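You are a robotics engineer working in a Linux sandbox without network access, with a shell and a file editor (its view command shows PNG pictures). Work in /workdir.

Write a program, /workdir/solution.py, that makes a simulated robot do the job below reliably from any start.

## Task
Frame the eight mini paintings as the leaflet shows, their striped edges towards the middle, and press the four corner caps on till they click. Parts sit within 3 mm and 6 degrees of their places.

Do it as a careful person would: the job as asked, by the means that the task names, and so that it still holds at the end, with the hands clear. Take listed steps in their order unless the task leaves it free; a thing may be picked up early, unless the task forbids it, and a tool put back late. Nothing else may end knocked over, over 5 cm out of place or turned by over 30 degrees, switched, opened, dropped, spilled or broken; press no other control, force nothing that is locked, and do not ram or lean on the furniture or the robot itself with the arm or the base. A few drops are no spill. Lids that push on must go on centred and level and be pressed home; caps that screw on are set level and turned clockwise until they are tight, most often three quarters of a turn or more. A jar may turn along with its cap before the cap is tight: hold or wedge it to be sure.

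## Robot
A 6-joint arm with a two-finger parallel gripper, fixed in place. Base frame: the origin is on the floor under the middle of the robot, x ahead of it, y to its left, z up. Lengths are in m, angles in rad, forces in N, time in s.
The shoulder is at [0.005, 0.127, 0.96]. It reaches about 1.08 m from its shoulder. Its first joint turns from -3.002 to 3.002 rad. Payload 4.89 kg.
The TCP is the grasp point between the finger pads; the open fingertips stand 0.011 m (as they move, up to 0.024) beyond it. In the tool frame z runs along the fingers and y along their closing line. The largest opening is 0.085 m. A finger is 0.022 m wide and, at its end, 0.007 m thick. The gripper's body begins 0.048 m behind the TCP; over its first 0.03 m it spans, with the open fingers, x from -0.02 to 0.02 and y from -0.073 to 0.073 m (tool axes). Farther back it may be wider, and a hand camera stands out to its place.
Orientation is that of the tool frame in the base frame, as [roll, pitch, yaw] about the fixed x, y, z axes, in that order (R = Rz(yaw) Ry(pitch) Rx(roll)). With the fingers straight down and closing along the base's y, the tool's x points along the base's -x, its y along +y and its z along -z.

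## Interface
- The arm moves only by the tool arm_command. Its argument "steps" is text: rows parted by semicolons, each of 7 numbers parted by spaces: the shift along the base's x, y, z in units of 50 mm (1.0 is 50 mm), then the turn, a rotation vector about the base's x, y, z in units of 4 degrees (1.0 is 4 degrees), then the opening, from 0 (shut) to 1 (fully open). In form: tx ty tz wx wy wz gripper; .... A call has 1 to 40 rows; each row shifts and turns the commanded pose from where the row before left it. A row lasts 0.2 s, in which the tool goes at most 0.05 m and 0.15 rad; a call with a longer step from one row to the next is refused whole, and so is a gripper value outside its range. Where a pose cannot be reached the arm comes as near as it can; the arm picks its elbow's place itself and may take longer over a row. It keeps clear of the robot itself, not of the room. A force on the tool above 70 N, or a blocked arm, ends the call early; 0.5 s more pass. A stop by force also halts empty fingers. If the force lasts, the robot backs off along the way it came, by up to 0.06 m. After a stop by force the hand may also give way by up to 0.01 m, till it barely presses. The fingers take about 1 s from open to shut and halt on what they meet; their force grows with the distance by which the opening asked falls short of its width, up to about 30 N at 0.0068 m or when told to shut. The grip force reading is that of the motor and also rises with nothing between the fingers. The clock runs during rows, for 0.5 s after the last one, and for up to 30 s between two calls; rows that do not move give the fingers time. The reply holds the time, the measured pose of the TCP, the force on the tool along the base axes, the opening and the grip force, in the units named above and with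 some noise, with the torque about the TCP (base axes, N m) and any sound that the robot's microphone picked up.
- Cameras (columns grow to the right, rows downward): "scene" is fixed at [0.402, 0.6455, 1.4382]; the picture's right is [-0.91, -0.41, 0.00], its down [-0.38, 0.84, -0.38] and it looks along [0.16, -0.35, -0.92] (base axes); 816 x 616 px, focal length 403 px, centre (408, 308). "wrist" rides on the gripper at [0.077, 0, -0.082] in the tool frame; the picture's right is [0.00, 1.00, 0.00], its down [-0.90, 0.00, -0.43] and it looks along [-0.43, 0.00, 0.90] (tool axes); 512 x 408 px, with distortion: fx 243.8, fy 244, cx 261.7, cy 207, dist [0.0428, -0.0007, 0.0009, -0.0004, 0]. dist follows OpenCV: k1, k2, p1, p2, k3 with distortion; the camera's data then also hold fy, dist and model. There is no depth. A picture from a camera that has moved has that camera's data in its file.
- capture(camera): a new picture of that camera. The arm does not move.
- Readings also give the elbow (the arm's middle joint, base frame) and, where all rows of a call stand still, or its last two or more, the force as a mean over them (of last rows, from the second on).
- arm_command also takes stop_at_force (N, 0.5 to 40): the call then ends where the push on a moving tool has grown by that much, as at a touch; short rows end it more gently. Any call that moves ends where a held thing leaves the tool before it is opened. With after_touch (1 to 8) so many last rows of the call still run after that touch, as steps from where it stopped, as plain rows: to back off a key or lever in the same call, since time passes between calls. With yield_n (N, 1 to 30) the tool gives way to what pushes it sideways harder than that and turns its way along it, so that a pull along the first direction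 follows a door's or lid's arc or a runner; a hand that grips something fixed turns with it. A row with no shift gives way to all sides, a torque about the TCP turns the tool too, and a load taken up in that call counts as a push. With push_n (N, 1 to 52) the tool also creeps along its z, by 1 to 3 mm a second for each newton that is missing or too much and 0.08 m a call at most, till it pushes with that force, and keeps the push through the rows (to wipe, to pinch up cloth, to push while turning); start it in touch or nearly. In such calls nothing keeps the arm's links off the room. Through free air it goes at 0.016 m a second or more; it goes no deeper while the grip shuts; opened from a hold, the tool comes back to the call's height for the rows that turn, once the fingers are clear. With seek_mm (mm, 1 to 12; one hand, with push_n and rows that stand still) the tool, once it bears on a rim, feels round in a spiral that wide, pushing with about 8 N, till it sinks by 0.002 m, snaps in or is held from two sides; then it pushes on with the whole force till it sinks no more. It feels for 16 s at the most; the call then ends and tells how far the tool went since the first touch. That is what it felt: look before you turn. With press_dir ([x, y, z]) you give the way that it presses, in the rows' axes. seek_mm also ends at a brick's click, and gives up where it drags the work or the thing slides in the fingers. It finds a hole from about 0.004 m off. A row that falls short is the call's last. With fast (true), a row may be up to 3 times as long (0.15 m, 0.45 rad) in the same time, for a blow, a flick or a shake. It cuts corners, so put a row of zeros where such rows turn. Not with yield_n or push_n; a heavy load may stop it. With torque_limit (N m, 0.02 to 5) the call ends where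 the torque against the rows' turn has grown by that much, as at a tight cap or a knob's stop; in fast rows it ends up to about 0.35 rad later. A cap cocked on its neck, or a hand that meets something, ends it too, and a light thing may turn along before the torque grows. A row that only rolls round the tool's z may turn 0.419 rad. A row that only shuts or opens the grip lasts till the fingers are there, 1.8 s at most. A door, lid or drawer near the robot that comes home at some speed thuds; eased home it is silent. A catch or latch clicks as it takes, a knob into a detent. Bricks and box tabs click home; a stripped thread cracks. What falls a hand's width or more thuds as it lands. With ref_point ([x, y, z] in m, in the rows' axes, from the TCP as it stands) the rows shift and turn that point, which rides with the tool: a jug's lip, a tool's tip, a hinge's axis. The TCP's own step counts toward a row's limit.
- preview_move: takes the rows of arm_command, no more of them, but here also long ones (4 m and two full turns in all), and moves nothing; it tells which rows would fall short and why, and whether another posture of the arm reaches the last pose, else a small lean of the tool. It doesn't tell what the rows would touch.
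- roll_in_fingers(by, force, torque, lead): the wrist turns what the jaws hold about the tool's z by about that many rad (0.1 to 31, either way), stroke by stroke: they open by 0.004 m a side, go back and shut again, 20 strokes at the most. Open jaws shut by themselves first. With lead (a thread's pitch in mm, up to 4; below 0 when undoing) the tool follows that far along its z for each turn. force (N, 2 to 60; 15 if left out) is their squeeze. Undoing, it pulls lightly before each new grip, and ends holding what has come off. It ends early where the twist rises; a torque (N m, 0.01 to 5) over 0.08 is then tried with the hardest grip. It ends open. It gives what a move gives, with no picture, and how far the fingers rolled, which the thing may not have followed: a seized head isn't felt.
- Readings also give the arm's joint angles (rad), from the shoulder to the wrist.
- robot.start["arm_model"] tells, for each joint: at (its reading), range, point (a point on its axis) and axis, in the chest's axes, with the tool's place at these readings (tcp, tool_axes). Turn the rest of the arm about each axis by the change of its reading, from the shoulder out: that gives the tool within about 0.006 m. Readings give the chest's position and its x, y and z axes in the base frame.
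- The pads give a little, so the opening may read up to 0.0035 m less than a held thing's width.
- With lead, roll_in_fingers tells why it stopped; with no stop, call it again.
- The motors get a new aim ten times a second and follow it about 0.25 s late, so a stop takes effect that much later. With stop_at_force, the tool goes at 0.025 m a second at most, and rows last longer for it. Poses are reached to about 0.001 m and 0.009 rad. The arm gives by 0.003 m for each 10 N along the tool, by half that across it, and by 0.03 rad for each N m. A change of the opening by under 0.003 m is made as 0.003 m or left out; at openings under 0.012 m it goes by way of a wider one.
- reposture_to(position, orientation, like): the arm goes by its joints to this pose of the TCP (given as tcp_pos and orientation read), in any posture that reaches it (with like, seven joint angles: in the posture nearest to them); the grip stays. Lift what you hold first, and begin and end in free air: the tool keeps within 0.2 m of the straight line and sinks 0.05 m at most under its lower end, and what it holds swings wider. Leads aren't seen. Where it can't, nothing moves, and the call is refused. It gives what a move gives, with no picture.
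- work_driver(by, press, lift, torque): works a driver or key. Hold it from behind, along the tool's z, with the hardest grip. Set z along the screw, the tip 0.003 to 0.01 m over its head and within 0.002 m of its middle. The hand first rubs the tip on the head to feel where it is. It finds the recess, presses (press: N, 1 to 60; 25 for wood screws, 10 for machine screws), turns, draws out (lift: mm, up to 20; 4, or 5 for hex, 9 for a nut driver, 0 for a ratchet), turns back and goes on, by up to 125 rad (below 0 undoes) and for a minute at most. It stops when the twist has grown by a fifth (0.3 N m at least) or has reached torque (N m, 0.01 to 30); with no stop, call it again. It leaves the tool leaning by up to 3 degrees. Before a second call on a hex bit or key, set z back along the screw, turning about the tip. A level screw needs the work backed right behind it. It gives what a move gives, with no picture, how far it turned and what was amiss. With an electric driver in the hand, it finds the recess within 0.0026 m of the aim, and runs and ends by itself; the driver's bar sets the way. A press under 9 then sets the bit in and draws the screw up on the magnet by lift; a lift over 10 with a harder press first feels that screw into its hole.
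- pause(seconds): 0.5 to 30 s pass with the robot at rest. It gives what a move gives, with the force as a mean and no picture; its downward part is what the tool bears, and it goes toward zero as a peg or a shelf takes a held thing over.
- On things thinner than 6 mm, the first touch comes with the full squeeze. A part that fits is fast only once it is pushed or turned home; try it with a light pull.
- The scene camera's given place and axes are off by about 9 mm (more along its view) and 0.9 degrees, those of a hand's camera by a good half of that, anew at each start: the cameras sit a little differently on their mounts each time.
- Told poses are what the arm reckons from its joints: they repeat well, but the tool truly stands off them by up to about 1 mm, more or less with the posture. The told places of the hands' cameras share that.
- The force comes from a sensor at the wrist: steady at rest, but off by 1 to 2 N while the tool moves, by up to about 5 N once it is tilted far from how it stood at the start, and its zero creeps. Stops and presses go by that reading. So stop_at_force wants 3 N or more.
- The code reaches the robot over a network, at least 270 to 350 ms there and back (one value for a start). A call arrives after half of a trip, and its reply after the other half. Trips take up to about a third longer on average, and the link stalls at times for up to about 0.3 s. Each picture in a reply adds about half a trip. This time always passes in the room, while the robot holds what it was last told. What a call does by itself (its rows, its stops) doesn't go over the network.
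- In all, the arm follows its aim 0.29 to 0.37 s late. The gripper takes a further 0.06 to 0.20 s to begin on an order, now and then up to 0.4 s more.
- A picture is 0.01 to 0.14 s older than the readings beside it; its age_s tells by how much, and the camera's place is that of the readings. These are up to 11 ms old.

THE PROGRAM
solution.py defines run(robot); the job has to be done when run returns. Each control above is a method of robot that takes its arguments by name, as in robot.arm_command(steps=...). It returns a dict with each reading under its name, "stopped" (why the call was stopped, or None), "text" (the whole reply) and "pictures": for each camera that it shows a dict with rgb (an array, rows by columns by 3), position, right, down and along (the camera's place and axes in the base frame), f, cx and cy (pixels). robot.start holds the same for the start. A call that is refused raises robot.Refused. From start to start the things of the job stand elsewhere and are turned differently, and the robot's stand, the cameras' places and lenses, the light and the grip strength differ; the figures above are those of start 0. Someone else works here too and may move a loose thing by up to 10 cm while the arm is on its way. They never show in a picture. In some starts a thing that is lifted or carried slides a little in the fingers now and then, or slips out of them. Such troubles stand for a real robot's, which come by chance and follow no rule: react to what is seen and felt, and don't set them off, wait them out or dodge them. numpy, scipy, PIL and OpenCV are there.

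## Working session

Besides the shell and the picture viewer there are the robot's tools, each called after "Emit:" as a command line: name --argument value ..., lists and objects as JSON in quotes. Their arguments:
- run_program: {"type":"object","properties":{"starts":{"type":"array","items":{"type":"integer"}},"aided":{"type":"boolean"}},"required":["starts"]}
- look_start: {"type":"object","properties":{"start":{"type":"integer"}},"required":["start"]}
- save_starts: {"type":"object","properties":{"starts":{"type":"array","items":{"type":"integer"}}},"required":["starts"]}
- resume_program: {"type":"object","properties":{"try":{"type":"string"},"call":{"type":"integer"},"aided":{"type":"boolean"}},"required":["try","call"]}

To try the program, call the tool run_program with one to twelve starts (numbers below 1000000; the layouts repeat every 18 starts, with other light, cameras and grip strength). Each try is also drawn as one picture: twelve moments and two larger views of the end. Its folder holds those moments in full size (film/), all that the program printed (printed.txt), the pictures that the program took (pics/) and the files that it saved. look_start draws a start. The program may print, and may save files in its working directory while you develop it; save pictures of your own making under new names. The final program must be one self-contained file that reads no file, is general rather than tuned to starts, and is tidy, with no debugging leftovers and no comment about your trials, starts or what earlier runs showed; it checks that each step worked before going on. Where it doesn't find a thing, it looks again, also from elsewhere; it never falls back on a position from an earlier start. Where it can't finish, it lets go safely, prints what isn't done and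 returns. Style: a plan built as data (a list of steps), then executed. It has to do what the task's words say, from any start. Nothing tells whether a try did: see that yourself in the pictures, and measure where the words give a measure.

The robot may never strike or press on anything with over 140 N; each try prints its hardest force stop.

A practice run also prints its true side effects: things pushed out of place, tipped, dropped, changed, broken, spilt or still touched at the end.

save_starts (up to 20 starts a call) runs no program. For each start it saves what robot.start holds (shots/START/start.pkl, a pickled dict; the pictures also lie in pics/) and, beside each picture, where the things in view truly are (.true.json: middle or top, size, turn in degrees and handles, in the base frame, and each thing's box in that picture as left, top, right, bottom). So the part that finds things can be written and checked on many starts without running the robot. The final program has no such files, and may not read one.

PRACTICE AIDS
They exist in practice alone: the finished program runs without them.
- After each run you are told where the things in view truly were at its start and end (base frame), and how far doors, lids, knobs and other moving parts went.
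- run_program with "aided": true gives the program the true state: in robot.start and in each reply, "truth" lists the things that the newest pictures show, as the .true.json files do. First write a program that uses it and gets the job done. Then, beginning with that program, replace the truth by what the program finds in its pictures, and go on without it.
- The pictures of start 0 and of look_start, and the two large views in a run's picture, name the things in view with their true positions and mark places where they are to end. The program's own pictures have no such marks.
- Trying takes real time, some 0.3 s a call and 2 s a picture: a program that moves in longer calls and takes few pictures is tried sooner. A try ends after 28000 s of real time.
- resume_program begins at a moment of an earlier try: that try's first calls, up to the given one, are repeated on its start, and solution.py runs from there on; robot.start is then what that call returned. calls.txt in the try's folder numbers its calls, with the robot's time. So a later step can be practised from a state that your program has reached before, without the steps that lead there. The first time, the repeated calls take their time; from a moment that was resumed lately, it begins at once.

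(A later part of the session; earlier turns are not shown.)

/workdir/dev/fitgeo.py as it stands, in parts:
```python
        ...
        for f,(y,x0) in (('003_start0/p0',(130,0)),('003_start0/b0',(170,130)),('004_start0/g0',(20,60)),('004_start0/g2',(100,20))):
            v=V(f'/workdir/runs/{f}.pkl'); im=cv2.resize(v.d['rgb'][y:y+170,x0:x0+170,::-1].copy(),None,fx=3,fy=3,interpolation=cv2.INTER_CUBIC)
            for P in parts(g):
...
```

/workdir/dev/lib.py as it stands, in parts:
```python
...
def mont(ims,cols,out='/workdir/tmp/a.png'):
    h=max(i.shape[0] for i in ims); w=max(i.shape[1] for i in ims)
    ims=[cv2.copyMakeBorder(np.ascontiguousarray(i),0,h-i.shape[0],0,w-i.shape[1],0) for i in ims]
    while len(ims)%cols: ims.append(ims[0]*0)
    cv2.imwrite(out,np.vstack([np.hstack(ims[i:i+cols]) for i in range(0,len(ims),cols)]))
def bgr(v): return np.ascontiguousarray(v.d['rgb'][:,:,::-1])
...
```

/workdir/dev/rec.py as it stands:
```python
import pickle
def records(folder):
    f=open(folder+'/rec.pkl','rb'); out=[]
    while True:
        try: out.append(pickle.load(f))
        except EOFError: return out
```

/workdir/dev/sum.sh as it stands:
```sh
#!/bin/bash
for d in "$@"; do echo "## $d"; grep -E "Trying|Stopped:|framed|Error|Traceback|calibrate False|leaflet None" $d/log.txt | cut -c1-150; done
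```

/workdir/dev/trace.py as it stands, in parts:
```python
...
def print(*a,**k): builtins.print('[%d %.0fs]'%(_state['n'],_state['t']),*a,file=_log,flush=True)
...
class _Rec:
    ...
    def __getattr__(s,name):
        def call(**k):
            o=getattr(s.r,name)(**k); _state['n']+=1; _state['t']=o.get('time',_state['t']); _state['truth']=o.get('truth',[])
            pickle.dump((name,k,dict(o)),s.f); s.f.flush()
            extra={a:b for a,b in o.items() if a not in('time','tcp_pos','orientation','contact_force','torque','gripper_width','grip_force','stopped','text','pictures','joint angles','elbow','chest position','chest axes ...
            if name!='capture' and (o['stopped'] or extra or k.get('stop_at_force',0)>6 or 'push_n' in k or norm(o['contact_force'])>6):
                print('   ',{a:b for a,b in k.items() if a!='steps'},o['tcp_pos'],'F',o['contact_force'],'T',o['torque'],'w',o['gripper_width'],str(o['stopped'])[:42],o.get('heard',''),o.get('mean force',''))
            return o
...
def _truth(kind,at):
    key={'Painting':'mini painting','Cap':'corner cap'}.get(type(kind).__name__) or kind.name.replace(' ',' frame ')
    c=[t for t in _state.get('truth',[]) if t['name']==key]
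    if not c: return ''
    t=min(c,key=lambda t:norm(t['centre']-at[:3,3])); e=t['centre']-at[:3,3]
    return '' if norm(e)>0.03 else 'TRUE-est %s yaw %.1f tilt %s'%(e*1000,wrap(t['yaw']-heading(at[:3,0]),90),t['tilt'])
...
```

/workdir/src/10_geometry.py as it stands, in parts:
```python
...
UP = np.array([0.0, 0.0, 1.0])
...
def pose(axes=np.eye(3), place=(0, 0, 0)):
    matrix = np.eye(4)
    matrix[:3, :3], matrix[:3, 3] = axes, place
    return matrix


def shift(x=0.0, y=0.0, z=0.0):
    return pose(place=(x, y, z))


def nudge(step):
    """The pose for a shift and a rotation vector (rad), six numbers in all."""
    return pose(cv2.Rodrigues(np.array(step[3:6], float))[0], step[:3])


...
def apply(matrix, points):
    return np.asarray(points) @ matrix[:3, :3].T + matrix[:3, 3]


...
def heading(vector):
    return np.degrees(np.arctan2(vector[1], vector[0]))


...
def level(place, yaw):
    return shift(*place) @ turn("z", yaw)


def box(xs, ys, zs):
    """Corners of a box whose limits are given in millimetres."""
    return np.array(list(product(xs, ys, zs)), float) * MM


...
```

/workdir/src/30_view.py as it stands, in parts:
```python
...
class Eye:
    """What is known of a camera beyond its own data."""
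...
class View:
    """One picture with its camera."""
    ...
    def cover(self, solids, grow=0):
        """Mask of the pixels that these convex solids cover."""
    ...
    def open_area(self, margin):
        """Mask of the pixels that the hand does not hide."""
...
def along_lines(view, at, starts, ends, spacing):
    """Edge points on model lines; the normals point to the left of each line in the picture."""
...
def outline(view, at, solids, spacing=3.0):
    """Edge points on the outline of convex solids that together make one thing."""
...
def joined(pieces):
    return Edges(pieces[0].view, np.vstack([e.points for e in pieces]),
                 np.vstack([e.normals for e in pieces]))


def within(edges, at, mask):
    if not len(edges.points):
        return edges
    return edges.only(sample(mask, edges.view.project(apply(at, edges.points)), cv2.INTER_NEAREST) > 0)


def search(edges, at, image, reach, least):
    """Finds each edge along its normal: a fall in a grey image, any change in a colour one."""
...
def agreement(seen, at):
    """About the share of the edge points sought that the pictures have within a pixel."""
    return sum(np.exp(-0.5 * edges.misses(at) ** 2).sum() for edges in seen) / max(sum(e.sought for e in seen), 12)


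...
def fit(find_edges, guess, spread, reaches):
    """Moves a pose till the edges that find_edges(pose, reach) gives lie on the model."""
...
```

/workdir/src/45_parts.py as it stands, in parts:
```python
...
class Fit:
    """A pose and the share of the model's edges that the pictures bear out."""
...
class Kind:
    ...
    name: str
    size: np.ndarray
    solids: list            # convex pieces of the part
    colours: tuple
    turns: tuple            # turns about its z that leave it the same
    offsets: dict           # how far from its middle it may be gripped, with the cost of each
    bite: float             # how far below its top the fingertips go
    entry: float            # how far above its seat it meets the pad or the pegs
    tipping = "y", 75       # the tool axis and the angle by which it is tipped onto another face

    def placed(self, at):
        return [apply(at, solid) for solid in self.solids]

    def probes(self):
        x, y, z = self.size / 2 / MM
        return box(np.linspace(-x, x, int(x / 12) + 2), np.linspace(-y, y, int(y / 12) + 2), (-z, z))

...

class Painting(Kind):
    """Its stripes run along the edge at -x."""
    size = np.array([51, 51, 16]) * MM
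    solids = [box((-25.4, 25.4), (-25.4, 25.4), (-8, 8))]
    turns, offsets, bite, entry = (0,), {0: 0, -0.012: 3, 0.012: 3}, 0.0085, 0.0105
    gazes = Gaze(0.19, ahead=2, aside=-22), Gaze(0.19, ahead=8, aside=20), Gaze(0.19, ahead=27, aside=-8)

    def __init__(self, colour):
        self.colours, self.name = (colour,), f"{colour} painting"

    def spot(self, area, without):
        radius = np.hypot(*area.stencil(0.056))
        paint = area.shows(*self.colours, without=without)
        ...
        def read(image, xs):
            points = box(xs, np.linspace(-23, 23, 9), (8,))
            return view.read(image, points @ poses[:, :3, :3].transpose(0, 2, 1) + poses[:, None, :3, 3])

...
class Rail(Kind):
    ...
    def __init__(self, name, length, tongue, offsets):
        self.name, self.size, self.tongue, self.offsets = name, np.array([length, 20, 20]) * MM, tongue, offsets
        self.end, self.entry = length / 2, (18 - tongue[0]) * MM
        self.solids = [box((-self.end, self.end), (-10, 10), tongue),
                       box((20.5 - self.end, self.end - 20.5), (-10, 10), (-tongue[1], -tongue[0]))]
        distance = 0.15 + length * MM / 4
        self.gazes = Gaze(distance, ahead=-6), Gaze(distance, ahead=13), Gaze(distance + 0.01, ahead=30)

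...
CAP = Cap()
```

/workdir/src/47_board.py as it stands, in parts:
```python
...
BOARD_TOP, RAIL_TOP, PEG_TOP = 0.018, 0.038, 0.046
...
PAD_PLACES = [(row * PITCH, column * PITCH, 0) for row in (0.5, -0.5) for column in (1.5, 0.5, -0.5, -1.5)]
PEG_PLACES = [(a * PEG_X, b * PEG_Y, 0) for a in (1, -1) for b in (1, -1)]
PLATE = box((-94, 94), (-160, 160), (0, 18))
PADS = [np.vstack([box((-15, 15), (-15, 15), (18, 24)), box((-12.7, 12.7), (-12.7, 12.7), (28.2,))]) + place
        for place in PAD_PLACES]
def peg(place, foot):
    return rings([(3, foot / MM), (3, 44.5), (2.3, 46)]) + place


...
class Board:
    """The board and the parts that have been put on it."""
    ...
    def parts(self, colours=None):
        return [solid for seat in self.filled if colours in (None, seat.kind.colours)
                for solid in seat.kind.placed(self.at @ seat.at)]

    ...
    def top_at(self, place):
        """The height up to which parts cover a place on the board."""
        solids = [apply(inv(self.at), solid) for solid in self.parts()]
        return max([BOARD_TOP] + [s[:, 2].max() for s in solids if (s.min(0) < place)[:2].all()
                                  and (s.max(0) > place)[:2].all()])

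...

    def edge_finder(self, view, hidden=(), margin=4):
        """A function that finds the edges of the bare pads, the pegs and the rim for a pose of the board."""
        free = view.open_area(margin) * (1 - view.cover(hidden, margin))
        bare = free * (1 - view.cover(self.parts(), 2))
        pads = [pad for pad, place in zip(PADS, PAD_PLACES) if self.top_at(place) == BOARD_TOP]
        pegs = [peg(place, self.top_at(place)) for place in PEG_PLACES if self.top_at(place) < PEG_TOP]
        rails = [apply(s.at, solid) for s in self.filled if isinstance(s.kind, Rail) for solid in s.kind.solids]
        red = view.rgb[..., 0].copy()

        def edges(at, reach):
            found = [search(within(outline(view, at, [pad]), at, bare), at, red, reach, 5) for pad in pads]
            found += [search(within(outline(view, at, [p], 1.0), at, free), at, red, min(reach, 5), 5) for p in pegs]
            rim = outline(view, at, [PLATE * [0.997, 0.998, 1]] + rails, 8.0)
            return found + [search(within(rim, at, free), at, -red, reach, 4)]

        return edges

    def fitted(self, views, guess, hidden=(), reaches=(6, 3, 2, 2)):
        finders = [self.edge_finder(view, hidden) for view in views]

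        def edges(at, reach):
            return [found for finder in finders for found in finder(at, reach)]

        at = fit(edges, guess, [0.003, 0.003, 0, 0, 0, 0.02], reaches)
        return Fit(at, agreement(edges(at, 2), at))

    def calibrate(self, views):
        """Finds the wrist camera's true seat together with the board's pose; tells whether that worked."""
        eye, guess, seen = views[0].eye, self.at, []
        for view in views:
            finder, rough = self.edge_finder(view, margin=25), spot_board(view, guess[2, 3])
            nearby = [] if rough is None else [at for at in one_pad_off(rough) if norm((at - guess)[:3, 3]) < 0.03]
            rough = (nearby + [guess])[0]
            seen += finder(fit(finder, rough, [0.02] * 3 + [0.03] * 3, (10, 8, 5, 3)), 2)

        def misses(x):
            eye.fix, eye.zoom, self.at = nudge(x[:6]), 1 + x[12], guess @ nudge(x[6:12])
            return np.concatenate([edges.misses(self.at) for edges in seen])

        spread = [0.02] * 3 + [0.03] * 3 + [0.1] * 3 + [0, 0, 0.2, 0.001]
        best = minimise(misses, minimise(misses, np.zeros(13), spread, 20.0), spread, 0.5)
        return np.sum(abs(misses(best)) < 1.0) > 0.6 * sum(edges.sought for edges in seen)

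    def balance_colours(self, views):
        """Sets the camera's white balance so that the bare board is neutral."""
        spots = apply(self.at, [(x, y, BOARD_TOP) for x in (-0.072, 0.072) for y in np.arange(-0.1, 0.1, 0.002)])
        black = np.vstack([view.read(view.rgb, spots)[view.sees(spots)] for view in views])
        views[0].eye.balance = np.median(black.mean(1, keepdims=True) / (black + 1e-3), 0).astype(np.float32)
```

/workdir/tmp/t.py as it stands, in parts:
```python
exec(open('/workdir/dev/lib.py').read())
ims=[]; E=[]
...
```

```bash
cd /workdir && cat > dev/replay.py <<'E'
# exec after lib.py: rebuild eye/board from a try's records
exec(open('/workdir/dev/rec.py').read())
import re
class Try:
    def __init__(s,folder):
        s.folder=glob.glob('/workdir/runs/'+folder)[0]; s.R=records(s.folder); s.log=open(s.folder+'/log.txt').read().split('\n'); s.eye=Eye()
        l=[x for x in s.log if 'calibrate True' in x][0]; n=int(l[1:].split()[0]); m=re.search(r'\((\S+) (\S+) (\S+) yaw (\S+)',l)
        s.board=Board(level([float(m[k]) for k in (1,2,3)],float(m[4])))
        idx=[i for i in range(n,0,-1) if s.R[i][0]=='capture'][:7][::-1]
        s.eye.mount=inv(s.tool(idx[0]))@s.view(idx[0]).told
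        f=[float(x) for g in re.findall(r'\[([^\]]*)\]',l)[1:3] for x in g.split()]
        s.eye.fix=nudge(np.r_[np.array(f[:3])/1000,np.radians(f[3:])]); s.eye.zoom=float(l.split()[-1]); s.cal=idx
        s.board.balance_colours([s.view(i) for i in idx])
    def last(s,i): return next(s.R[k][2] for k in range(i,-1,-1) if 'tcp_pos' in s.R[k][2])
    def tool(s,i): o=s.last(i); return pose(Rotation.from_euler('xyz',o['orientation']).as_matrix(),o['tcp_pos'])
    def view(s,i): v=View(s.R[i][2]['pictures']['wrist'],s.eye,s.last(i)['gripper_width']); v.d=s.R[i][2]['pictures']['wrist']; v.truth=s.R[i][2].get('truth'); v.i=i; return v
    def views(s,i,n=3): return [s.view(k) for k in [k for k in range(i,0,-1) if s.R[k][0]=='capture'][:n][::-1]]
    def lines(s,pat): return [(int(l[1:].split()[0]),l) for l in s.log if re.search(pat,l) and l[:1]=='[']
    def seat(s,i):
        name=[l for n,l in s.lines('=====') if n<i][-1].split('===== ')[1]; S=PAINTING_SEATS+RAIL_SEATS+CAP_SEATS
        k=[x.name for x in S].index(name); s.board.filled=S[:k]; return S[k]
def draw_edges(v,E,at,k=2):
    im=cv2.resize(bgr(v),None,fx=k,fy=k,interpolation=cv2.INTER_CUBIC)
    for e in E:
        for p,m in zip(e.found,e.misses(at)): cv2.circle(im,tuple(np.round(((p+.5)*k-.5)*16).astype(int)),24,(0,255,0) if abs(m)<.7 else (0,0,255) if m>0 else (255,0,0),-1,cv2.LINE_AA,4)
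    return im
E
cat > tmp/t5.py <<'E'
exec(open('/workdir/dev/lib.py').read()); exec(open('/workdir/dev/replay.py').read())
ims=[]
for f,i in (('011_start36',102),('011_start36',104)):
    T=Try(f); T.seat(i); v=T.view(i); E=T.board.edge_finder(v)(T.board.at,3); ims.append(draw_edges(v,E,T.board.at)); print([(len(e.found),e.sought) for e in E])
mont(ims,2)
E
python3 tmp/t5.py
```

```text
[(40, 59), (57, 60), (27, 51), (0, 0), (22, 49), (0, 0), (0, 0), (46, 105), (7, 87), (0, 0), (59, 114)]
[(39, 39), (40, 40), (47, 48), (46, 46), (46, 46), (49, 49), (37, 53), (46, 54), (44, 81), (68, 83), (123, 135)]
```

View /workdir/tmp/a.png

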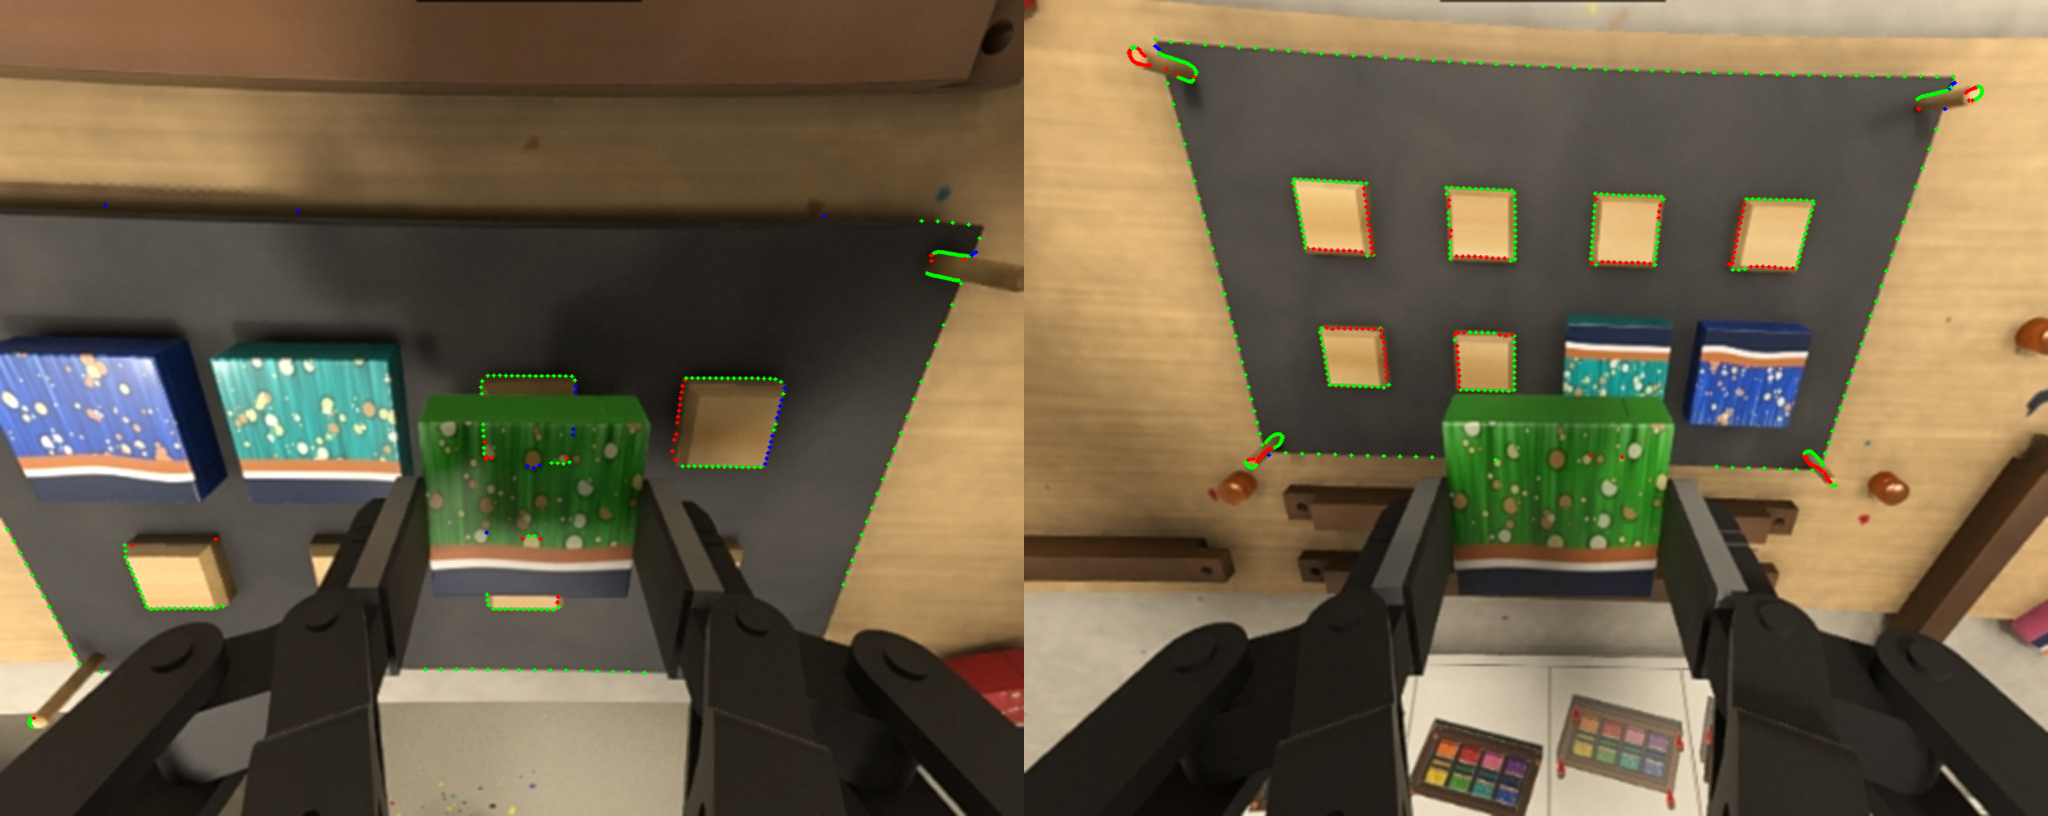

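```bash
cd /workdir && f(){ sed -E 's/: the force on the tool.*//' | grep -v -E "settled|  board" | cut -c1-185; }; awk -F'[[ ]' '$2>=616 && $2<=712' runs/011_start39/log.txt | f | head -22; echo;  awk -F'[[ ]' '$2>=560 && $2<=730' runs/011_start38/log.txt | f | grep -v -E "push_n|sits"| head -44
```

```text
[620 1164s]   sits far left cap [ 0.36 -0.13 -0.45] [-2.46 -2.89  1.19] 0.88 True
[620 1164s] ===== far right cap
[620 1164s]  examine corner cap (0.5440 -0.0480 0.7593 yaw 0.0 tilt 0.0)
[626 1174s]   measure corner cap (0.5397 -0.0539 0.7566 yaw 0.0 tilt 2.7) share 0.71 TRUE-est [11.34 12.93 -0.56] yaw -14.0 tilt 0
[626 1174s]   move final True cost 0.4/0.4 lean 0 tcp [ 0.   0.  20.7] roll -36/-1 tooltilt 3/0 goal (0.6280 0.1517 0.7948 yaw 2.9 tilt 0.0) cpu 1.0
[630 1184s]     {'stop_at_force': 6} [0.54, -0.0527, 0.784] F [1.0, -0.3, 0.4] T [0.04, 0.17, 0.0] w 0.0328 stopped in row 12
[630 1184s] Trying the far right cap again: the fingers met something above it.
[630 1184s]  examine corner cap (0.5397 -0.0539 0.7566 yaw 0.0 tilt 2.7)
[636 1191s]   measure corner cap (0.5439 -0.0500 0.7612 yaw 30.0 tilt 90.0) share 0.21 TRUE-est [ 8.14  8.01 -5.15] yaw -44.0 tilt 0
[636 1191s]   measure corner cap (0.5514 -0.0425 0.7562 yaw 0.0 tilt 0.0) share 0.70 TRUE-est [ 0.63  0.45 -0.25] yaw -14.0 tilt 0
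[636 1191s]   move final True cost 0.4/0.4 lean 0 tcp [ 0.   0.  20.7] roll -36/-1 tooltilt 0/0 goal (0.6280 0.1517 0.7948 yaw 2.9 tilt 0.0) cpu 1.0
[641 1203s]   picked; precheck 0.1 mm share 0.71 w 0.0168
[644 1208s]   in hand [-0.09 -0.   -0.06] [ 0.   -0.58 -0.  ] share 0.76 prior 0.69 toolx [-1.   -0.04] TRUE-est [ 0.6  -0.24  0.25] yaw -29.4 tilt 0
[647 1213s]     {'stop_at_force': 12} [0.6276, 0.1523, 0.8153] F [-2.1, -0.8, 6.0] T [0.06, 0.08, 0.02] w 0.0168 None 
[647 1213s]   let go at [  84.07 -149.82   45.97]
[654 1224s]   sits far right cap [-3.69 -0.4   0.77] [-3.47 -0.87 -0.47] 0.84 True
[658 1228s]   sits far right cap [-4.14  0.24  0.21] [ 3.51 -1.02 -1.53] 0.89 True
[658 1228s]  examine corner cap (0.6276 0.1520 0.7948 yaw 3.1 tilt 0.0)
[666 1239s]   measure corner cap (0.6248 0.1275 0.7953 yaw 0.0 tilt 0.0) share 0.00 TRUE-est [ 2.21 24.47  0.66] yaw -23.0 tilt 0
[672 1248s]   measure corner cap (0.6489 0.1547 0.7953 yaw 0.0 tilt 0.0) share 0.00 TRUE-est [-21.88  -2.72   0.66] yaw -23.0 tilt 0
[672 1248s]  examine corner cap (0.5380 -0.0560 0.7593 yaw 0.0 tilt 0.0)
[678 1257s]   measure corner cap (0.5351 -0.0490 0.7564 yaw 0.0 tilt 0.0) share 0.85 

[561 1050s] ===== near left cap
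[561 1050s]  examine corner cap (0.5360 0.5670 0.7584 yaw 0.0 tilt 0.0)
[567 1061s]   measure corner cap (0.5374 0.5668 0.7552 yaw 0.0 tilt 0.0) share 0.92 TRUE-est [0.59 0.18 0.77] yaw -42.0 tilt 0
[567 1061s]   move final True cost 0.1/0.1 lean 0 tcp [ 0.  -0.  20.7] roll -6/-3 tooltilt 0/0 goal (0.4348 0.3464 0.7939 yaw 30.8 tilt 0.0) cpu 1.0
[572 1072s]   picked; precheck 0.1 mm share 0.94 w 0.0168
[573 1075s]     {} [0.4626, 0.4531, 0.8417] F [0.0, 0.0, 0.5] T [0.0, 0.01, 0.0] w 0.0 stopped in row 8: the held thing left the tool; the commanded pose is now the measured one {'stopp
[573 1075s] Trying the near left cap again: it slipped out of the fingers.
[573 1075s]  examine corner cap (0.4628 0.4534 0.8202 yaw 39.5 tilt 0.3)
[585 1089s]   measure corner cap (0.5195 0.4869 0.7564 yaw 0.0 tilt 180.0) share 0.72 TRUE-est [ 0.46  0.11 -0.44] yaw 16.0 tilt 180
[585 1089s]   move final False cost 7.6/7.8 lean 30 tcp [-12.1    0.    21.16] roll 6/-5 tooltilt 30/45 goal (0.5400 0.4550 0.7585 yaw -50.0 tilt 105.0) cpu 1.4
[590 1102s]   picked; precheck 0.1 mm share 0.87 w 0.0156
[593 1112s]   let go at [ 22.42 256.08  10.1 ]
[596 1118s]  examine corner cap (0.5400 0.4550 0.7585 yaw -50.0 tilt 105.0)
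[602 1126s]   measure corner cap (0.5420 0.4570 0.7567 yaw 30.0 tilt 90.0) share 0.87 TRUE-est [ 0.03 -0.03  0.35] yaw 13.0 tilt 88
[602 1126s]   move final False cost 25.1/29.8 lean -45 tcp [17.11  1.15 22.53] roll 165/155 tooltilt 46/30 goal (0.5500 -0.1850 0.7578 yaw 180.0 tilt 15.0) cpu 0.3
[608 1144s] Trying the near left cap again: the fingers did not close squarely on it.
[608 1144s]  examine corner cap (0.5420 0.4570 0.7567 yaw 30.0 tilt 90.0)
[614 1157s]   measure corner cap (0.5544 0.4603 0.7563 yaw 60.0 tilt 90.0) share 0.78 TRUE-est [-0.42 -0.29  0.71] yaw 21.0 tilt 87
[614 1157s]   move final False cost 20.5/23.5 lean 30 tcp [-12.1    0.    20.16] roll -58/-2 tooltilt 30/45 goal (0.4900 0.4850 0.7578 yaw -140.0 tilt 15.0) cpu 0.4
[619 1170s]   picked; precheck 0.3 mm share 0.89 w 0.0168
[622 1180s]   let go at [-25.58 288.97   8.99]
[625 1186s]  examine corner cap (0.4900 0.4850 0.7578 yaw -140.0 tilt 15.0)
[631 1195s]   measure corner cap (0.4928 0.4875 0.7553 yaw 0.0 tilt 0.0) share 0.89 TRUE-est [ 0.16 -0.52  0.69] yaw 15.0 tilt 0
[631 1195s]   move final True cost 0.1/0.1 lean 0 tcp [ 0.   0.  20.7] roll 7/-3 tooltilt 0/0 goal (0.4348 0.3464 0.7939 yaw 30.8 tilt 0.0) cpu 1.2
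[636 1207s]   picked; precheck 0.2 mm share 0.91 w 0.0168
[639 1212s]   in hand [-0.1   0.01 -0.07] [ 0.   -0.68 -0.  ] share 0.79 prior 0.69 toolx [-0.86 -0.51] TRUE-est [-0.11 -0.09  0.99] yaw -13.7 tilt 0
[642 1218s]     {'stop_at_force': 12} [0.4359, 0.3474, 0.8159] F [-1.2, -1.6, 9.8] T [0.02, 0.01, 0.0] w 0.0168 None 
[642 1218s]   let go at [-83.93 150.47  46.39]
[652 1235s]     {'stop_at_force': 4} [0.4352, 0.3472, 0.8271] F [0.1, -0.5, 2.3] T [0.07, -0.03, 0.0] w 0.0 stopped in row 8
[659 1246s] ===== near right cap
[659 1246s]  examine corner cap (0.7800 -0.0910 0.7584 yaw 0.0 tilt 0.0)
[665 1257s]   measure corner cap (0.7869 -0.0929 0.7467 yaw 0.0 tilt 180.0) share 0.86 TRUE-est [ 0.14 -0.13  0.27] yaw -16.0 tilt 180
[665 1257s]   move final False cost 7.5/7.7 lean 30 tcp [-12.1    0.    21.16] roll -3/-5 tooltilt 30/45 goal (0.5400 0.4550 0.7585 yaw 40.0 tilt 105.0) cpu 1.1
[670 1269s]   picked; precheck 0.2 mm share 0.89 w 0.0168
[673 1280s]   let go at [ 23.5  257.61  10.81]
[676 1286s]  examine corner cap (0.5400 0.4550 0.7585 yaw 40.0 tilt 105.0)
[682 1294s]   measure corner cap (0.5416 0.4575 0.7569 yaw 60.0 tilt 90.0) share 0.85 TRUE-est [ 0.43 -0.48  0.05] yaw -21.0 tilt 88
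[682 1294s]   move final False cost 25.1/29.9 lean -45 tcp [17.11  1.15 22.53] roll 169/155 tooltilt 46/30 goal (0.5500 -0.1850 0.7578 yaw 180.0 tilt 15.0) cpu 0.3
[688 1312s] Trying the near right cap again: the fingers did not close squarely on it.
[688 1312s]  examine corner cap (0.5416 0.4575 0.7569 yaw 60.0 tilt 90.0)
[694 1325s]   measure corner cap (0.5468 0.4604 0.7564 yaw 60.0 tilt 90.0) share 0.88 TRUE-est [ 0.21 -0.4   0.58] yaw -18.0 tilt 88
[694 1325s]   move final False cost 25.1/29.8 lean -45 tcp [17.11  1.15 22.53] roll 166/155 tooltilt 46/30 goal (0.5500 -0.1850 0.7578 yaw 180.0 tilt 15.0) cpu 0.3
[700 1343s] Trying the near right cap again: the fingers did not close squarely on it.
[700 1343s]  examine corner cap (0.5468 0.4604 0.7564 yaw 60.0 tilt 90.0)
```

```bash
cd /workdir && python3 - <<'E'
import cv2,numpy as np,glob
r=lambda p:cv2.imread(glob.glob('runs/'+p)[0])
rows=[r('011_start39/dbg_0626*'),r('011_start39/dbg_0678*'),r('011_start38/dbg_0602*')]
a=np.vstack(rows)
exec(open('dev/rec.py').read())
R=records('runs/011_start39'); p=lambda i:R[i][2]['pictures']['wrist']['rgb'][...,::-1]
b=np.vstack([p(652),p(654),np.zeros((84,512,3),np.uint8)])
R=records('runs/011_start36')
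i=[k for k in range(147,156) if R[k][0]=='capture']
c=np.vstack([p(i[0]),p(i[2]),np.zeros((84,512,3),np.uint8)])
cv2.imwrite('tmp/a.png',np.hstack([a,b,c]))
E
awk -F'[[ ]' '$2>=144 && $2<=200' runs/011_start36/log.txt | cut -c1-170 | head -14; awk -F'[[ ]' '$2>=644 && $2<=658' runs/011_start39/log.txt | grep board
```

```text
[145 355s]   board [0.2  0.02 0.  ] mm [0. 0. 0.] deg share 0.67 1
[145 355s]   board [0.2  0.01 0.  ] mm [ 0.  0. -0.] deg share 0.68 1
[145 355s]   board [ 0.26 66.09  0.  ] mm [ 0.  0. -0.] deg share 0.37 1
[145 355s]   board [  0.24 -66.09   0.  ] mm [0. 0. 0.] deg share 0.35 1
[146 360s]     {} [0.5559, 0.3443, 0.8895] F [0.6, 0.8, 0.1] T [-0.12, 0.09, 0.04] w 0.016 stopped in row 11: the held thing left the tool; the commanded pose is now the 
[146 360s] Trying the green painting again: it slipped out of the fingers.
[146 360s]  examine green painting (0.5553 0.3438 0.8653 yaw -123.9 tilt 2.0)
[152 367s]   board [ 0.09 -0.23  0.  ] mm [ 0.    0.   -0.05] deg share 0.65 3
[158 375s]   board [-0.23  0.14  0.  ] mm [0.   0.   0.03] deg share 0.67 3
[158 375s]   measure green painting (0.5027 0.3401 0.7836 yaw -129.6 tilt 163.5) share 0.42 TRUE-est [-3.74 -4.15  1.42] yaw -0.4 tilt 164
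[158 375s]   measure green painting (0.5027 0.3402 0.7835 yaw -129.6 tilt 163.5) share 0.41 TRUE-est [-3.75 -4.17  1.45] yaw -0.4 tilt 164
[158 375s]   measure green painting (0.5153 0.3446 0.7746 yaw -126.0 tilt 168.8) share 0.33 TRUE-est [-16.33  -8.6   10.36] yaw -4.0 tilt 164
[158 375s] survey
[178 412s]   board [0.11 0.05 0.  ] mm [ 0.    0.   -0.16] deg share 0.64 10
[644 1208s]   board [-0.85  0.08  0.  ] mm [0.  0.  0.2] deg share 0.76 1
[654 1224s]   board [ 0.84 -1.72  0.  ] mm [0.   0.   1.07] deg share 0.51 2
[658 1228s]   board [ 0.39 -0.19  0.  ] mm [0.   0.   0.06] deg share 0.63 2
```

View /workdir/tmp/a.png

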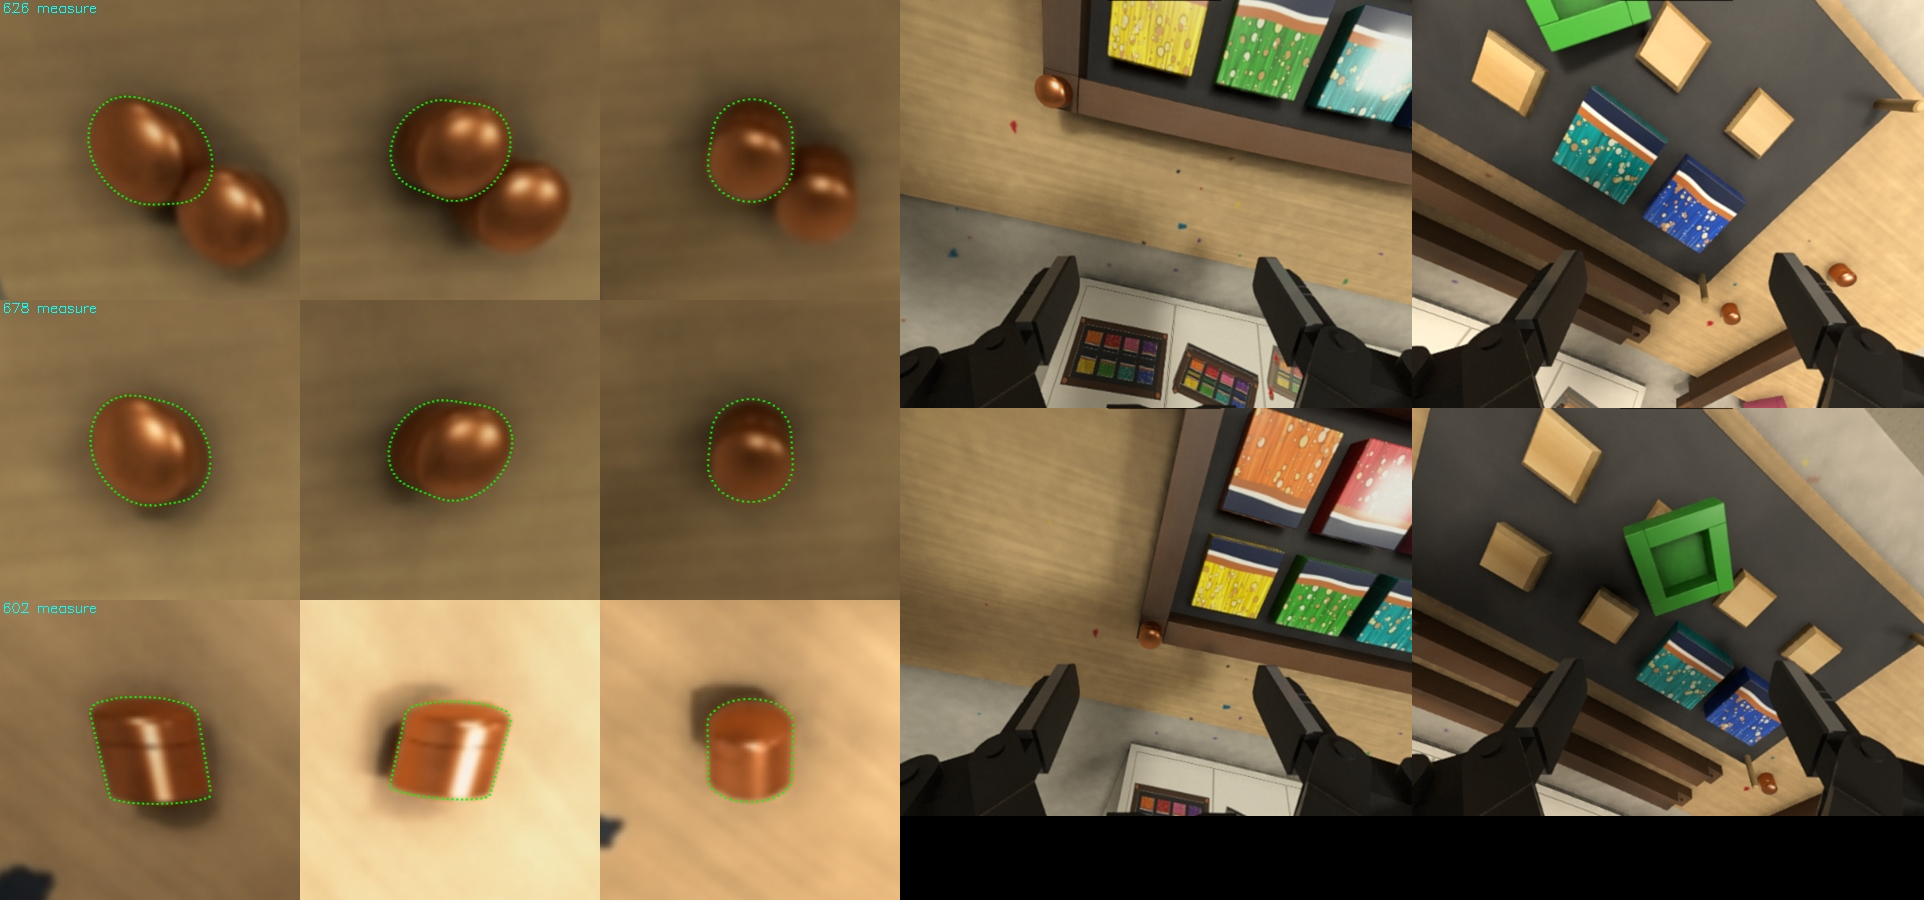

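```bash
cd /workdir && cat > dev/slides.py <<'E'
import sys,re,numpy as np
for d in sys.argv[1:]:
    L=open(d+'/log.txt').read().split('\n'); first=False; n=0
    for l in L:
        if '=====' in l: name=l.split('===== ')[1]
        if 'picked' in l: first=True; t0=int(l.split()[1][:-2]); n+=1
        if 'slipped' in l: print(d[5:],name,'SLIP after',int(l.split()[1][:-2])-t0)
        if 'in hand' in l and first:
            first=False; g=[np.array(x.split(),float) for x in re.findall(r'\[([^\]]*)\]',l)[1:]]
            if np.abs(g[0]).max()>1.8 or np.abs(g[1]).max()>2.5 or (len(g)>3 and np.abs(g[3]).max()>1.6): print(d[5:],name,l[l.index('in hand')+8:][:150])
    print(d[5:],n,'picks')
E
python3 dev/slides.py runs/011*
```

```text
011_start36 green painting [-0.42 -0.11  4.32] [ 0.    1.1  -0.02] share 0.87 prior 0.22 toolx [ 1.   -0.02] TRUE-est [-0.37  0.29 -4.39] yaw 0.3 tilt 0
011_start36 green painting SLIP after 53
011_start36 5 picks
011_start37 yellow painting [-0.76 -0.46  0.25] [-0.01  0.94 -0.  ] share 0.87 prior 0.63 toolx [0. 1.] TRUE-est [-1.11 -1.96  0.29] yaw 0.0 tilt 1
011_start37 purple painting [-0.22  0.04 -0.37] [-0.05  0.36  0.06] share 0.85 prior 0.68 toolx [ 0. -1.] TRUE-est [-0.17 -0.97  1.7 ] yaw -0.1 tilt 0
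011_start37 red painting SLIP after 3
011_start37 18 picks
011_start38 blue painting [-0.04  0.2   4.2 ] [-0.01  0.39  0.02] share 0.87 prior 0.27 toolx [ 0.01 -1.  ] TRUE-est [-0.29 -0.49 -2.6 ] yaw 0.2 tilt 0
011_start38 green painting [-0.46 -0.04  0.02] [ 0.02 -0.34 -0.  ] share 0.91 prior 0.73 toolx [ 0.01 -1.  ] TRUE-est [0.22 0.06 1.68] yaw 0.4 tilt 1
011_start38 red painting SLIP after 4
011_start38 orange painting SLIP after 2
011_start38 near left cap SLIP after 3
011_start38 near right cap SLIP after 5
011_start38 24 picks
011_start39 green painting [ 1.7   0.2  -3.94] [-0.    0.65  0.05] share 0.81 prior 0.69 toolx [-1. -0.] TRUE-est [ 0.15  0.43 -0.05] yaw -0.0 tilt 1
011_start39 left rail SLIP after 23
011_start39 far right cap [-0.03  0.   -0.03] [ 0.   -0.11 -0.  ] share 0.50 prior 0.49 toolx [-1.   -0.05] TRUE-est [  0.39   0.89 -22.24] yaw -26.0 tilt 0
011_start39 far right cap [-3.57 -0.02  3.63] [ 0.   -9.69 -0.  ] share 0.60 prior 0.43 toolx [-0.98 -0.05] TRUE-est [ 0.39 -0.17  1.04] yaw 18.2 tilt 1
011_start39 far right cap [ 1.41 -0.03 -0.34] [ 0.   -9.93 -0.  ] share 0.49 prior 0.36 toolx [-0.98 -0.08] TRUE-est [-0.61 -0.46 -0.24] yaw 19.4 tilt 0
011_start39 far right cap [-3.6  -0.03  3.6 ] [ 0.   -9.86 -0.  ] share 0.59 prior 0.35 toolx [-0.98 -0.05] TRUE-est [0.45 0.29 0.59] yaw -21.8 tilt 0
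011_start39 26 picks
011_start41 blue painting [-0.08 -0.02  2.9 ] [-0.02  1.26 -0.  ] share 0.86 prior 0.22 toolx [-0.01  1.  ] TRUE-est [-0.14 -0.24 -2.88] yaw -0.3 tilt 0
011_start41 purple painting [-0.66  0.2   5.6 ] [-0.   -0.21  0.01] share 0.95 prior 0.25 toolx [ 1. -0.] TRUE-est [-0.03 -0.49 -4.19] yaw 0.0 tilt 0
011_start41 orange painting [-0.07  0.12  3.89] [-0.    0.44  0.04] share 0.89 prior 0.26 toolx [-0. -1.] TRUE-est [-0.49  0.03 -3.68] yaw 0.1 tilt 0
011_start41 orange painting SLIP after 10
011_start41 far left cap SLIP after 1
011_start41 near left cap [-3.51  0.04  3.71] [-0.   -9.49  0.  ] share 0.86 prior 0.53 toolx [-0.85 -0.49] TRUE-est [-0.37  0.43 -0.09] yaw -17.0 tilt 0
011_start41 22 picks
011_start42 19 picks
```

```bash
cd /workdir && cat > tmp/t6.py <<'E'
exec(open('/workdir/dev/lib.py').read()); exec(open('/workdir/dev/replay.py').read())
ims=[]
for f,i,at in (('011_start39',652,level((.5362,.2975,.749),3.1)),('011_start39',654,level((.5362,.2975,.749),3.1))):
    T=Try(f); T.seat(i); v=T.view(i); print([t for t in v.truth if 'backing' in t['name']]); T.board.at=at; E=T.board.edge_finder(v)(at,6); ims.append(draw_edges(v,E,at))
mont(ims,2)
E
python3 tmp/t6.py
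```

```text
[{'name': 'backing board', 'centre': [0.536, 0.298, 0.772], 'size': [0.32, 0.188, 0.046], 'yaw': -87.0, 'tilt': 0, 'foot_top_z': [0.749, 0.795]}]
[{'name': 'backing board', 'centre': [0.536, 0.298, 0.772], 'size': [0.32, 0.188, 0.046], 'yaw': -87.0, 'tilt': 0, 'foot_top_z': [0.749, 0.795]}]
```

View /workdir/tmp/a.png

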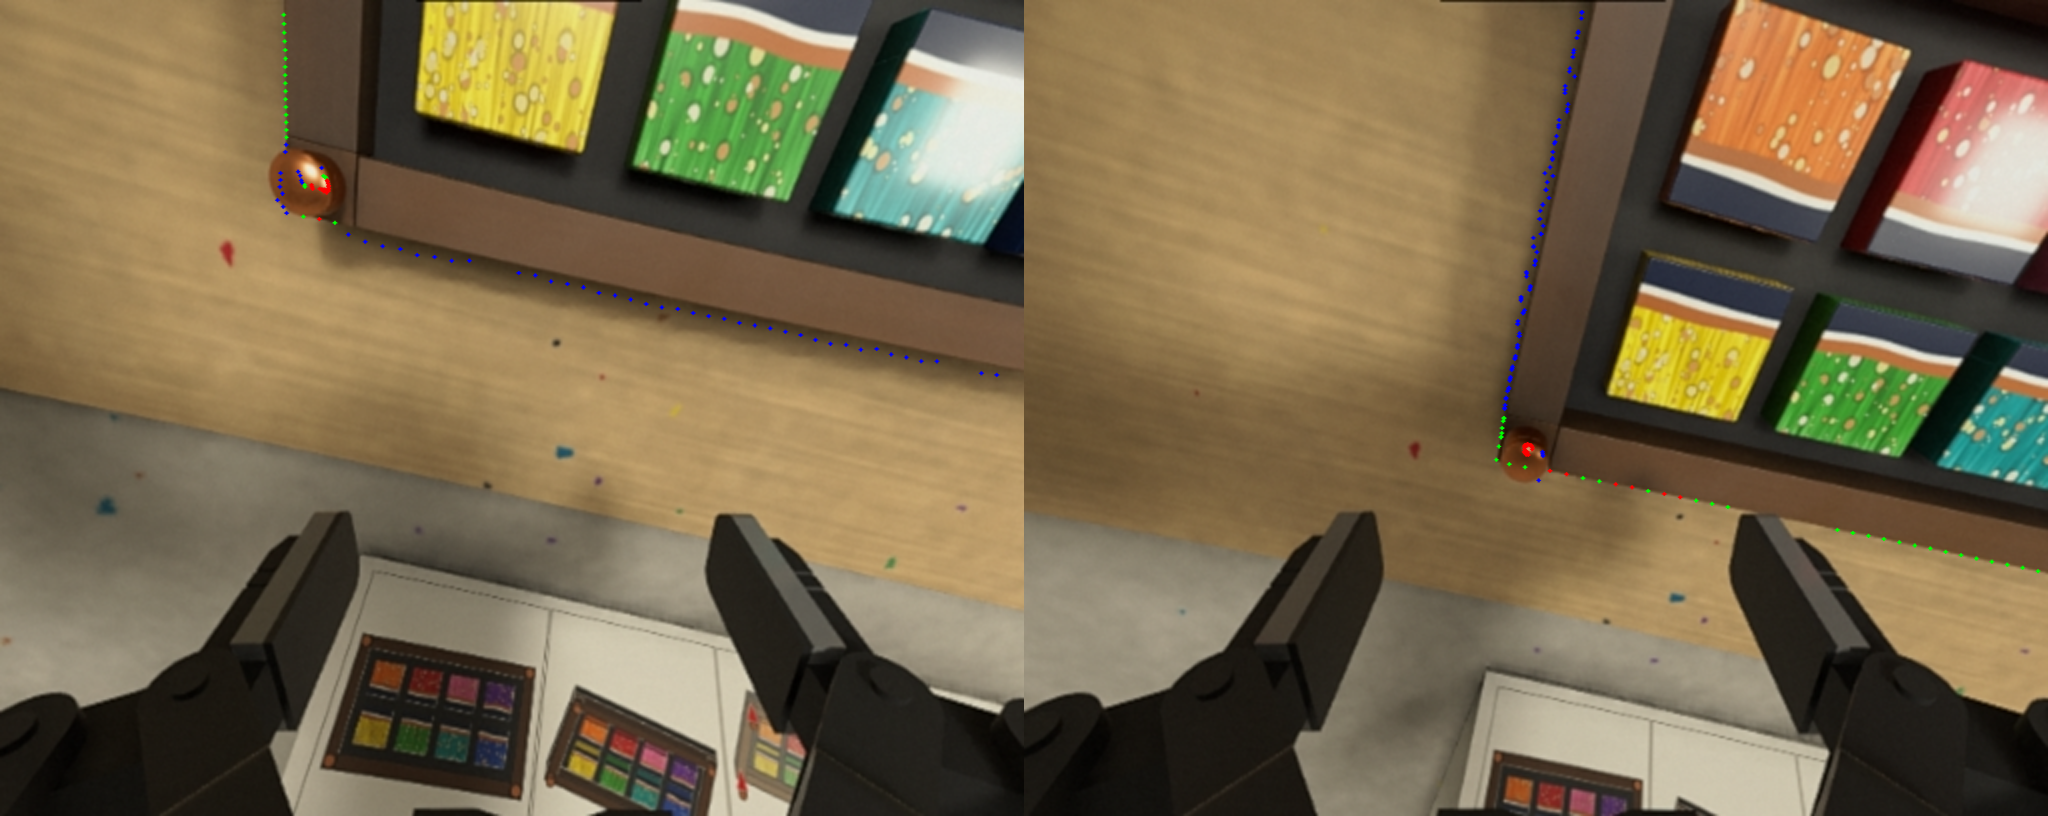

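```bash
cd /workdir && python3 - <<'E'
p='src/47_board.py'; s=open(p).read()
a=s.index('    def edge_finder'); b=s.index('    def calibrate')
s=s[:a]+'''    def edge_finder(self, view, hidden=(), margin=4):
        """A function that finds the edges of the bare pads, the pegs, the parts' tops and the rim for a pose."""
        free = view.open_area(margin) * (1 - view.cover([*hidden, *self.parts(CAP.colours)], margin))
        bare = free * (1 - view.cover(self.parts(), 2))
        pads = [pad for pad, place in zip(PADS, PAD_PLACES) if self.top_at(place) == BOARD_TOP]
        pegs = [peg(place, self.top_at(place)) for place in PEG_PLACES if self.top_at(place) < PEG_TOP]
        rails = [apply(s.at, solid) for s in self.filled if isinstance(s.kind, Rail) for solid in s.kind.solids]
        lines = np.array([line for seat in self.filled for line in apply(seat.at, seat.kind.top_edges)])
        red = view.rgb[..., 0].copy()

        def edges(at, reach):
            found = [search(within(outline(view, at, [pad]), at, bare), at, red, reach, 5) for pad in pads]
            found += [search(within(outline(view, at, [p], 1.5), at, free), at, red, min(reach, 5), 5) for p in pegs]
            rims = [outline(view, at, [PLATE * [0.997, 0.998, 1]] + rails, 8.0)]
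            if len(lines):
                rims.append(along_lines(view, at, lines[:, 0], lines[:, 1], 6.0))
            return found + [search(within(joined(rims), at, free), at, view.rgb, reach, 4)]

        return edges

    def fitted(self, views, guess, hidden=(), reaches=(4, 3, 2, 2)):
        """The board's pose, with the share of its edges that would be lost by a shift along x or along y."""
        finders = [self.edge_finder(view, hidden) for view in views]

        def edges(at, reach):
            return [found for finder in finders for found in finder(at, reach)]

        at = fit(edges, guess, [0.003, 0.003, 0, 0, 0, 0.02], reaches)
        here, *beside = (agreement(edges(p, 2), p) for p in (at, at @ shift(x=0.007), at @ shift(y=0.007)))
        return Fit(at, here - max(beside))

'''+s[b:]
open(p,'w').write(s)
p='src/45_parts.py'; s=open(p).read()
s=s.replace('''    tipping = "y", 75  ''','''    top_edges = np.zeros((0, 2, 3))     # the two ends of each edge that stands out once it is fitted
    tipping = "y", 75  ''')
s=s.replace('''    turns, offsets, bite, entry = (0,),''','''    top_edges = box((-14, 25.4), (-25.4, 25.4), (8,))[[[0, 2], [2, 3], [3, 1]]]
    turns, offsets, bite, entry = (0,),''')
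s=s.replace('''        distance = 0.15 + length''','''        self.top_edges = box((22 - self.end, self.end - 22), (-10, 10), (10,))[[[0, 2], [1, 3]]]
        distance = 0.15 + length''')
open(p,'w').write(s)
E
cat > tmp/t7.py <<'E'
exec(open('/workdir/dev/lib.py').read()); exec(open('/workdir/dev/replay.py').read())
rng=np.random.default_rng(0)
for f in sys.argv[1:]:
    T=Try(f); ref=T.board.at.copy(); rows=[]
    for n,l in T.lines('in hand|  sits'):
        seat=T.seat(n); hid=()
        if 'sits' in l: T.board.filled.append(seat); V=T.views(n,2)
        else:
            V=[T.view(n)]; key={'Painting':'mini painting','Cap':'corner cap'}.get(type(seat.kind).__name__) or seat.kind.name.replace(' ',' frame ')
            c=[t for t in V[0].truth if t['name']==key]; t=min(c,key=lambda t:norm(t['centre']-V[0].tool[:3,3])) if c else None
            c=t['centre'] if t and norm(t['centre']-V[0].tool[:3,3])<.1 else V[0].tool[:3,3]-.021*UP
            hid=seat.kind.placed(pose((ref@seat.at)[:3,:3],c))
        g=ref@level([*rng.normal(0,.001,2),0],rng.normal(0,.3)); r=T.board.fitted(V,g,hid)
        w=[T.board.fitted(V,ref@shift(*d),hid).share for d in ((0,rng.uniform(.012,.1)),(rng.uniform(.012,.06),0),rng.uniform(-.07,.07,2))]
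        rows.append([n,'sits' in l,*((r.at@seat.at-ref@seat.at)[:2,3]*1000),heading(r.at[:3,0])-heading(ref[:3,0]),r.share,max(w)])
    R=np.array(rows); print(f,len(R),'mean',R[:,2:5].mean(0),'std',R[:,2:5].std(0),'share pct',np.percentile(R[:,5],(0,5,20,50)),'wrong',np.percentile(R[:,6],(50,95,100)))
    print(R[(np.abs(R[:,2:4]-np.median(R[:,2:4],0)).max(1)>1)|(R[:,5]<.13)][:8])
E
OMP_NUM_THREADS=1 python3 tmp/t7.py 011_start37 011_start38 > tmp/a.txt & OMP_NUM_THREADS=1 python3 tmp/t7.py 011_start41 011_start36; wait; cat tmp/a.txt
```

```text
011_start41 50 mean [ 0.14  0.11 -0.02] std [0.46 0.55 0.15] share pct [-0.01  0.08  0.1   0.25] wrong [0.06 0.15 0.22]
[[366.     0.     0.34  -0.31   0.09   0.09   0.06]
 [371.     0.    -2.1   -0.95  -0.97   0.07   0.07]
 [378.     0.     0.28  -0.12   0.06   0.09   0.05]
 [383.     0.     0.21  -0.14   0.06   0.09   0.04]
 [412.     0.     0.02  -0.11  -0.1    0.1    0.08]
 [417.     0.    -0.11  -0.07  -0.03   0.1    0.07]
 [426.     0.    -0.17  -0.12  -0.07   0.08   0.08]
 [431.     0.    -0.17  -0.19  -0.08   0.08   0.1 ]]
011_start36 11 mean [ 0.03 -0.2   0.06] std [0.26 0.18 0.13] share pct [0.25 0.26 0.26 0.28] wrong [0.06 0.09 0.09]
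[]
011_start37 38 mean [-0.02  0.17 -0.05] std [0.37 0.29 0.12] share pct [0.11 0.12 0.2  0.26] wrong [0.07 0.22 0.29]
[[347.     0.    -0.07  -0.41  -0.09   0.12   0.06]
 [388.     0.     0.03   0.23  -0.3    0.12   0.06]
 [395.     0.    -0.15   0.15  -0.27   0.12   0.05]
 [402.     0.     0.03   0.19  -0.25   0.11   0.06]]
011_start38 39 mean [-0.28  0.04 -0.02] std [0.27 0.26 0.09] share pct [0.08 0.1  0.19 0.29] wrong [0.07 0.13 0.15]
[[451.     0.    -0.69   0.12  -0.22   0.11   0.12]
 [459.     0.    -0.72   0.15  -0.2    0.1    0.05]
 [464.     0.    -0.69   0.1   -0.05   0.08   0.04]
 [639.     0.    -0.46  -0.27  -0.04   0.11   0.05]
 [752.     0.    -0.43   0.25  -0.09   0.1    0.07]]
```

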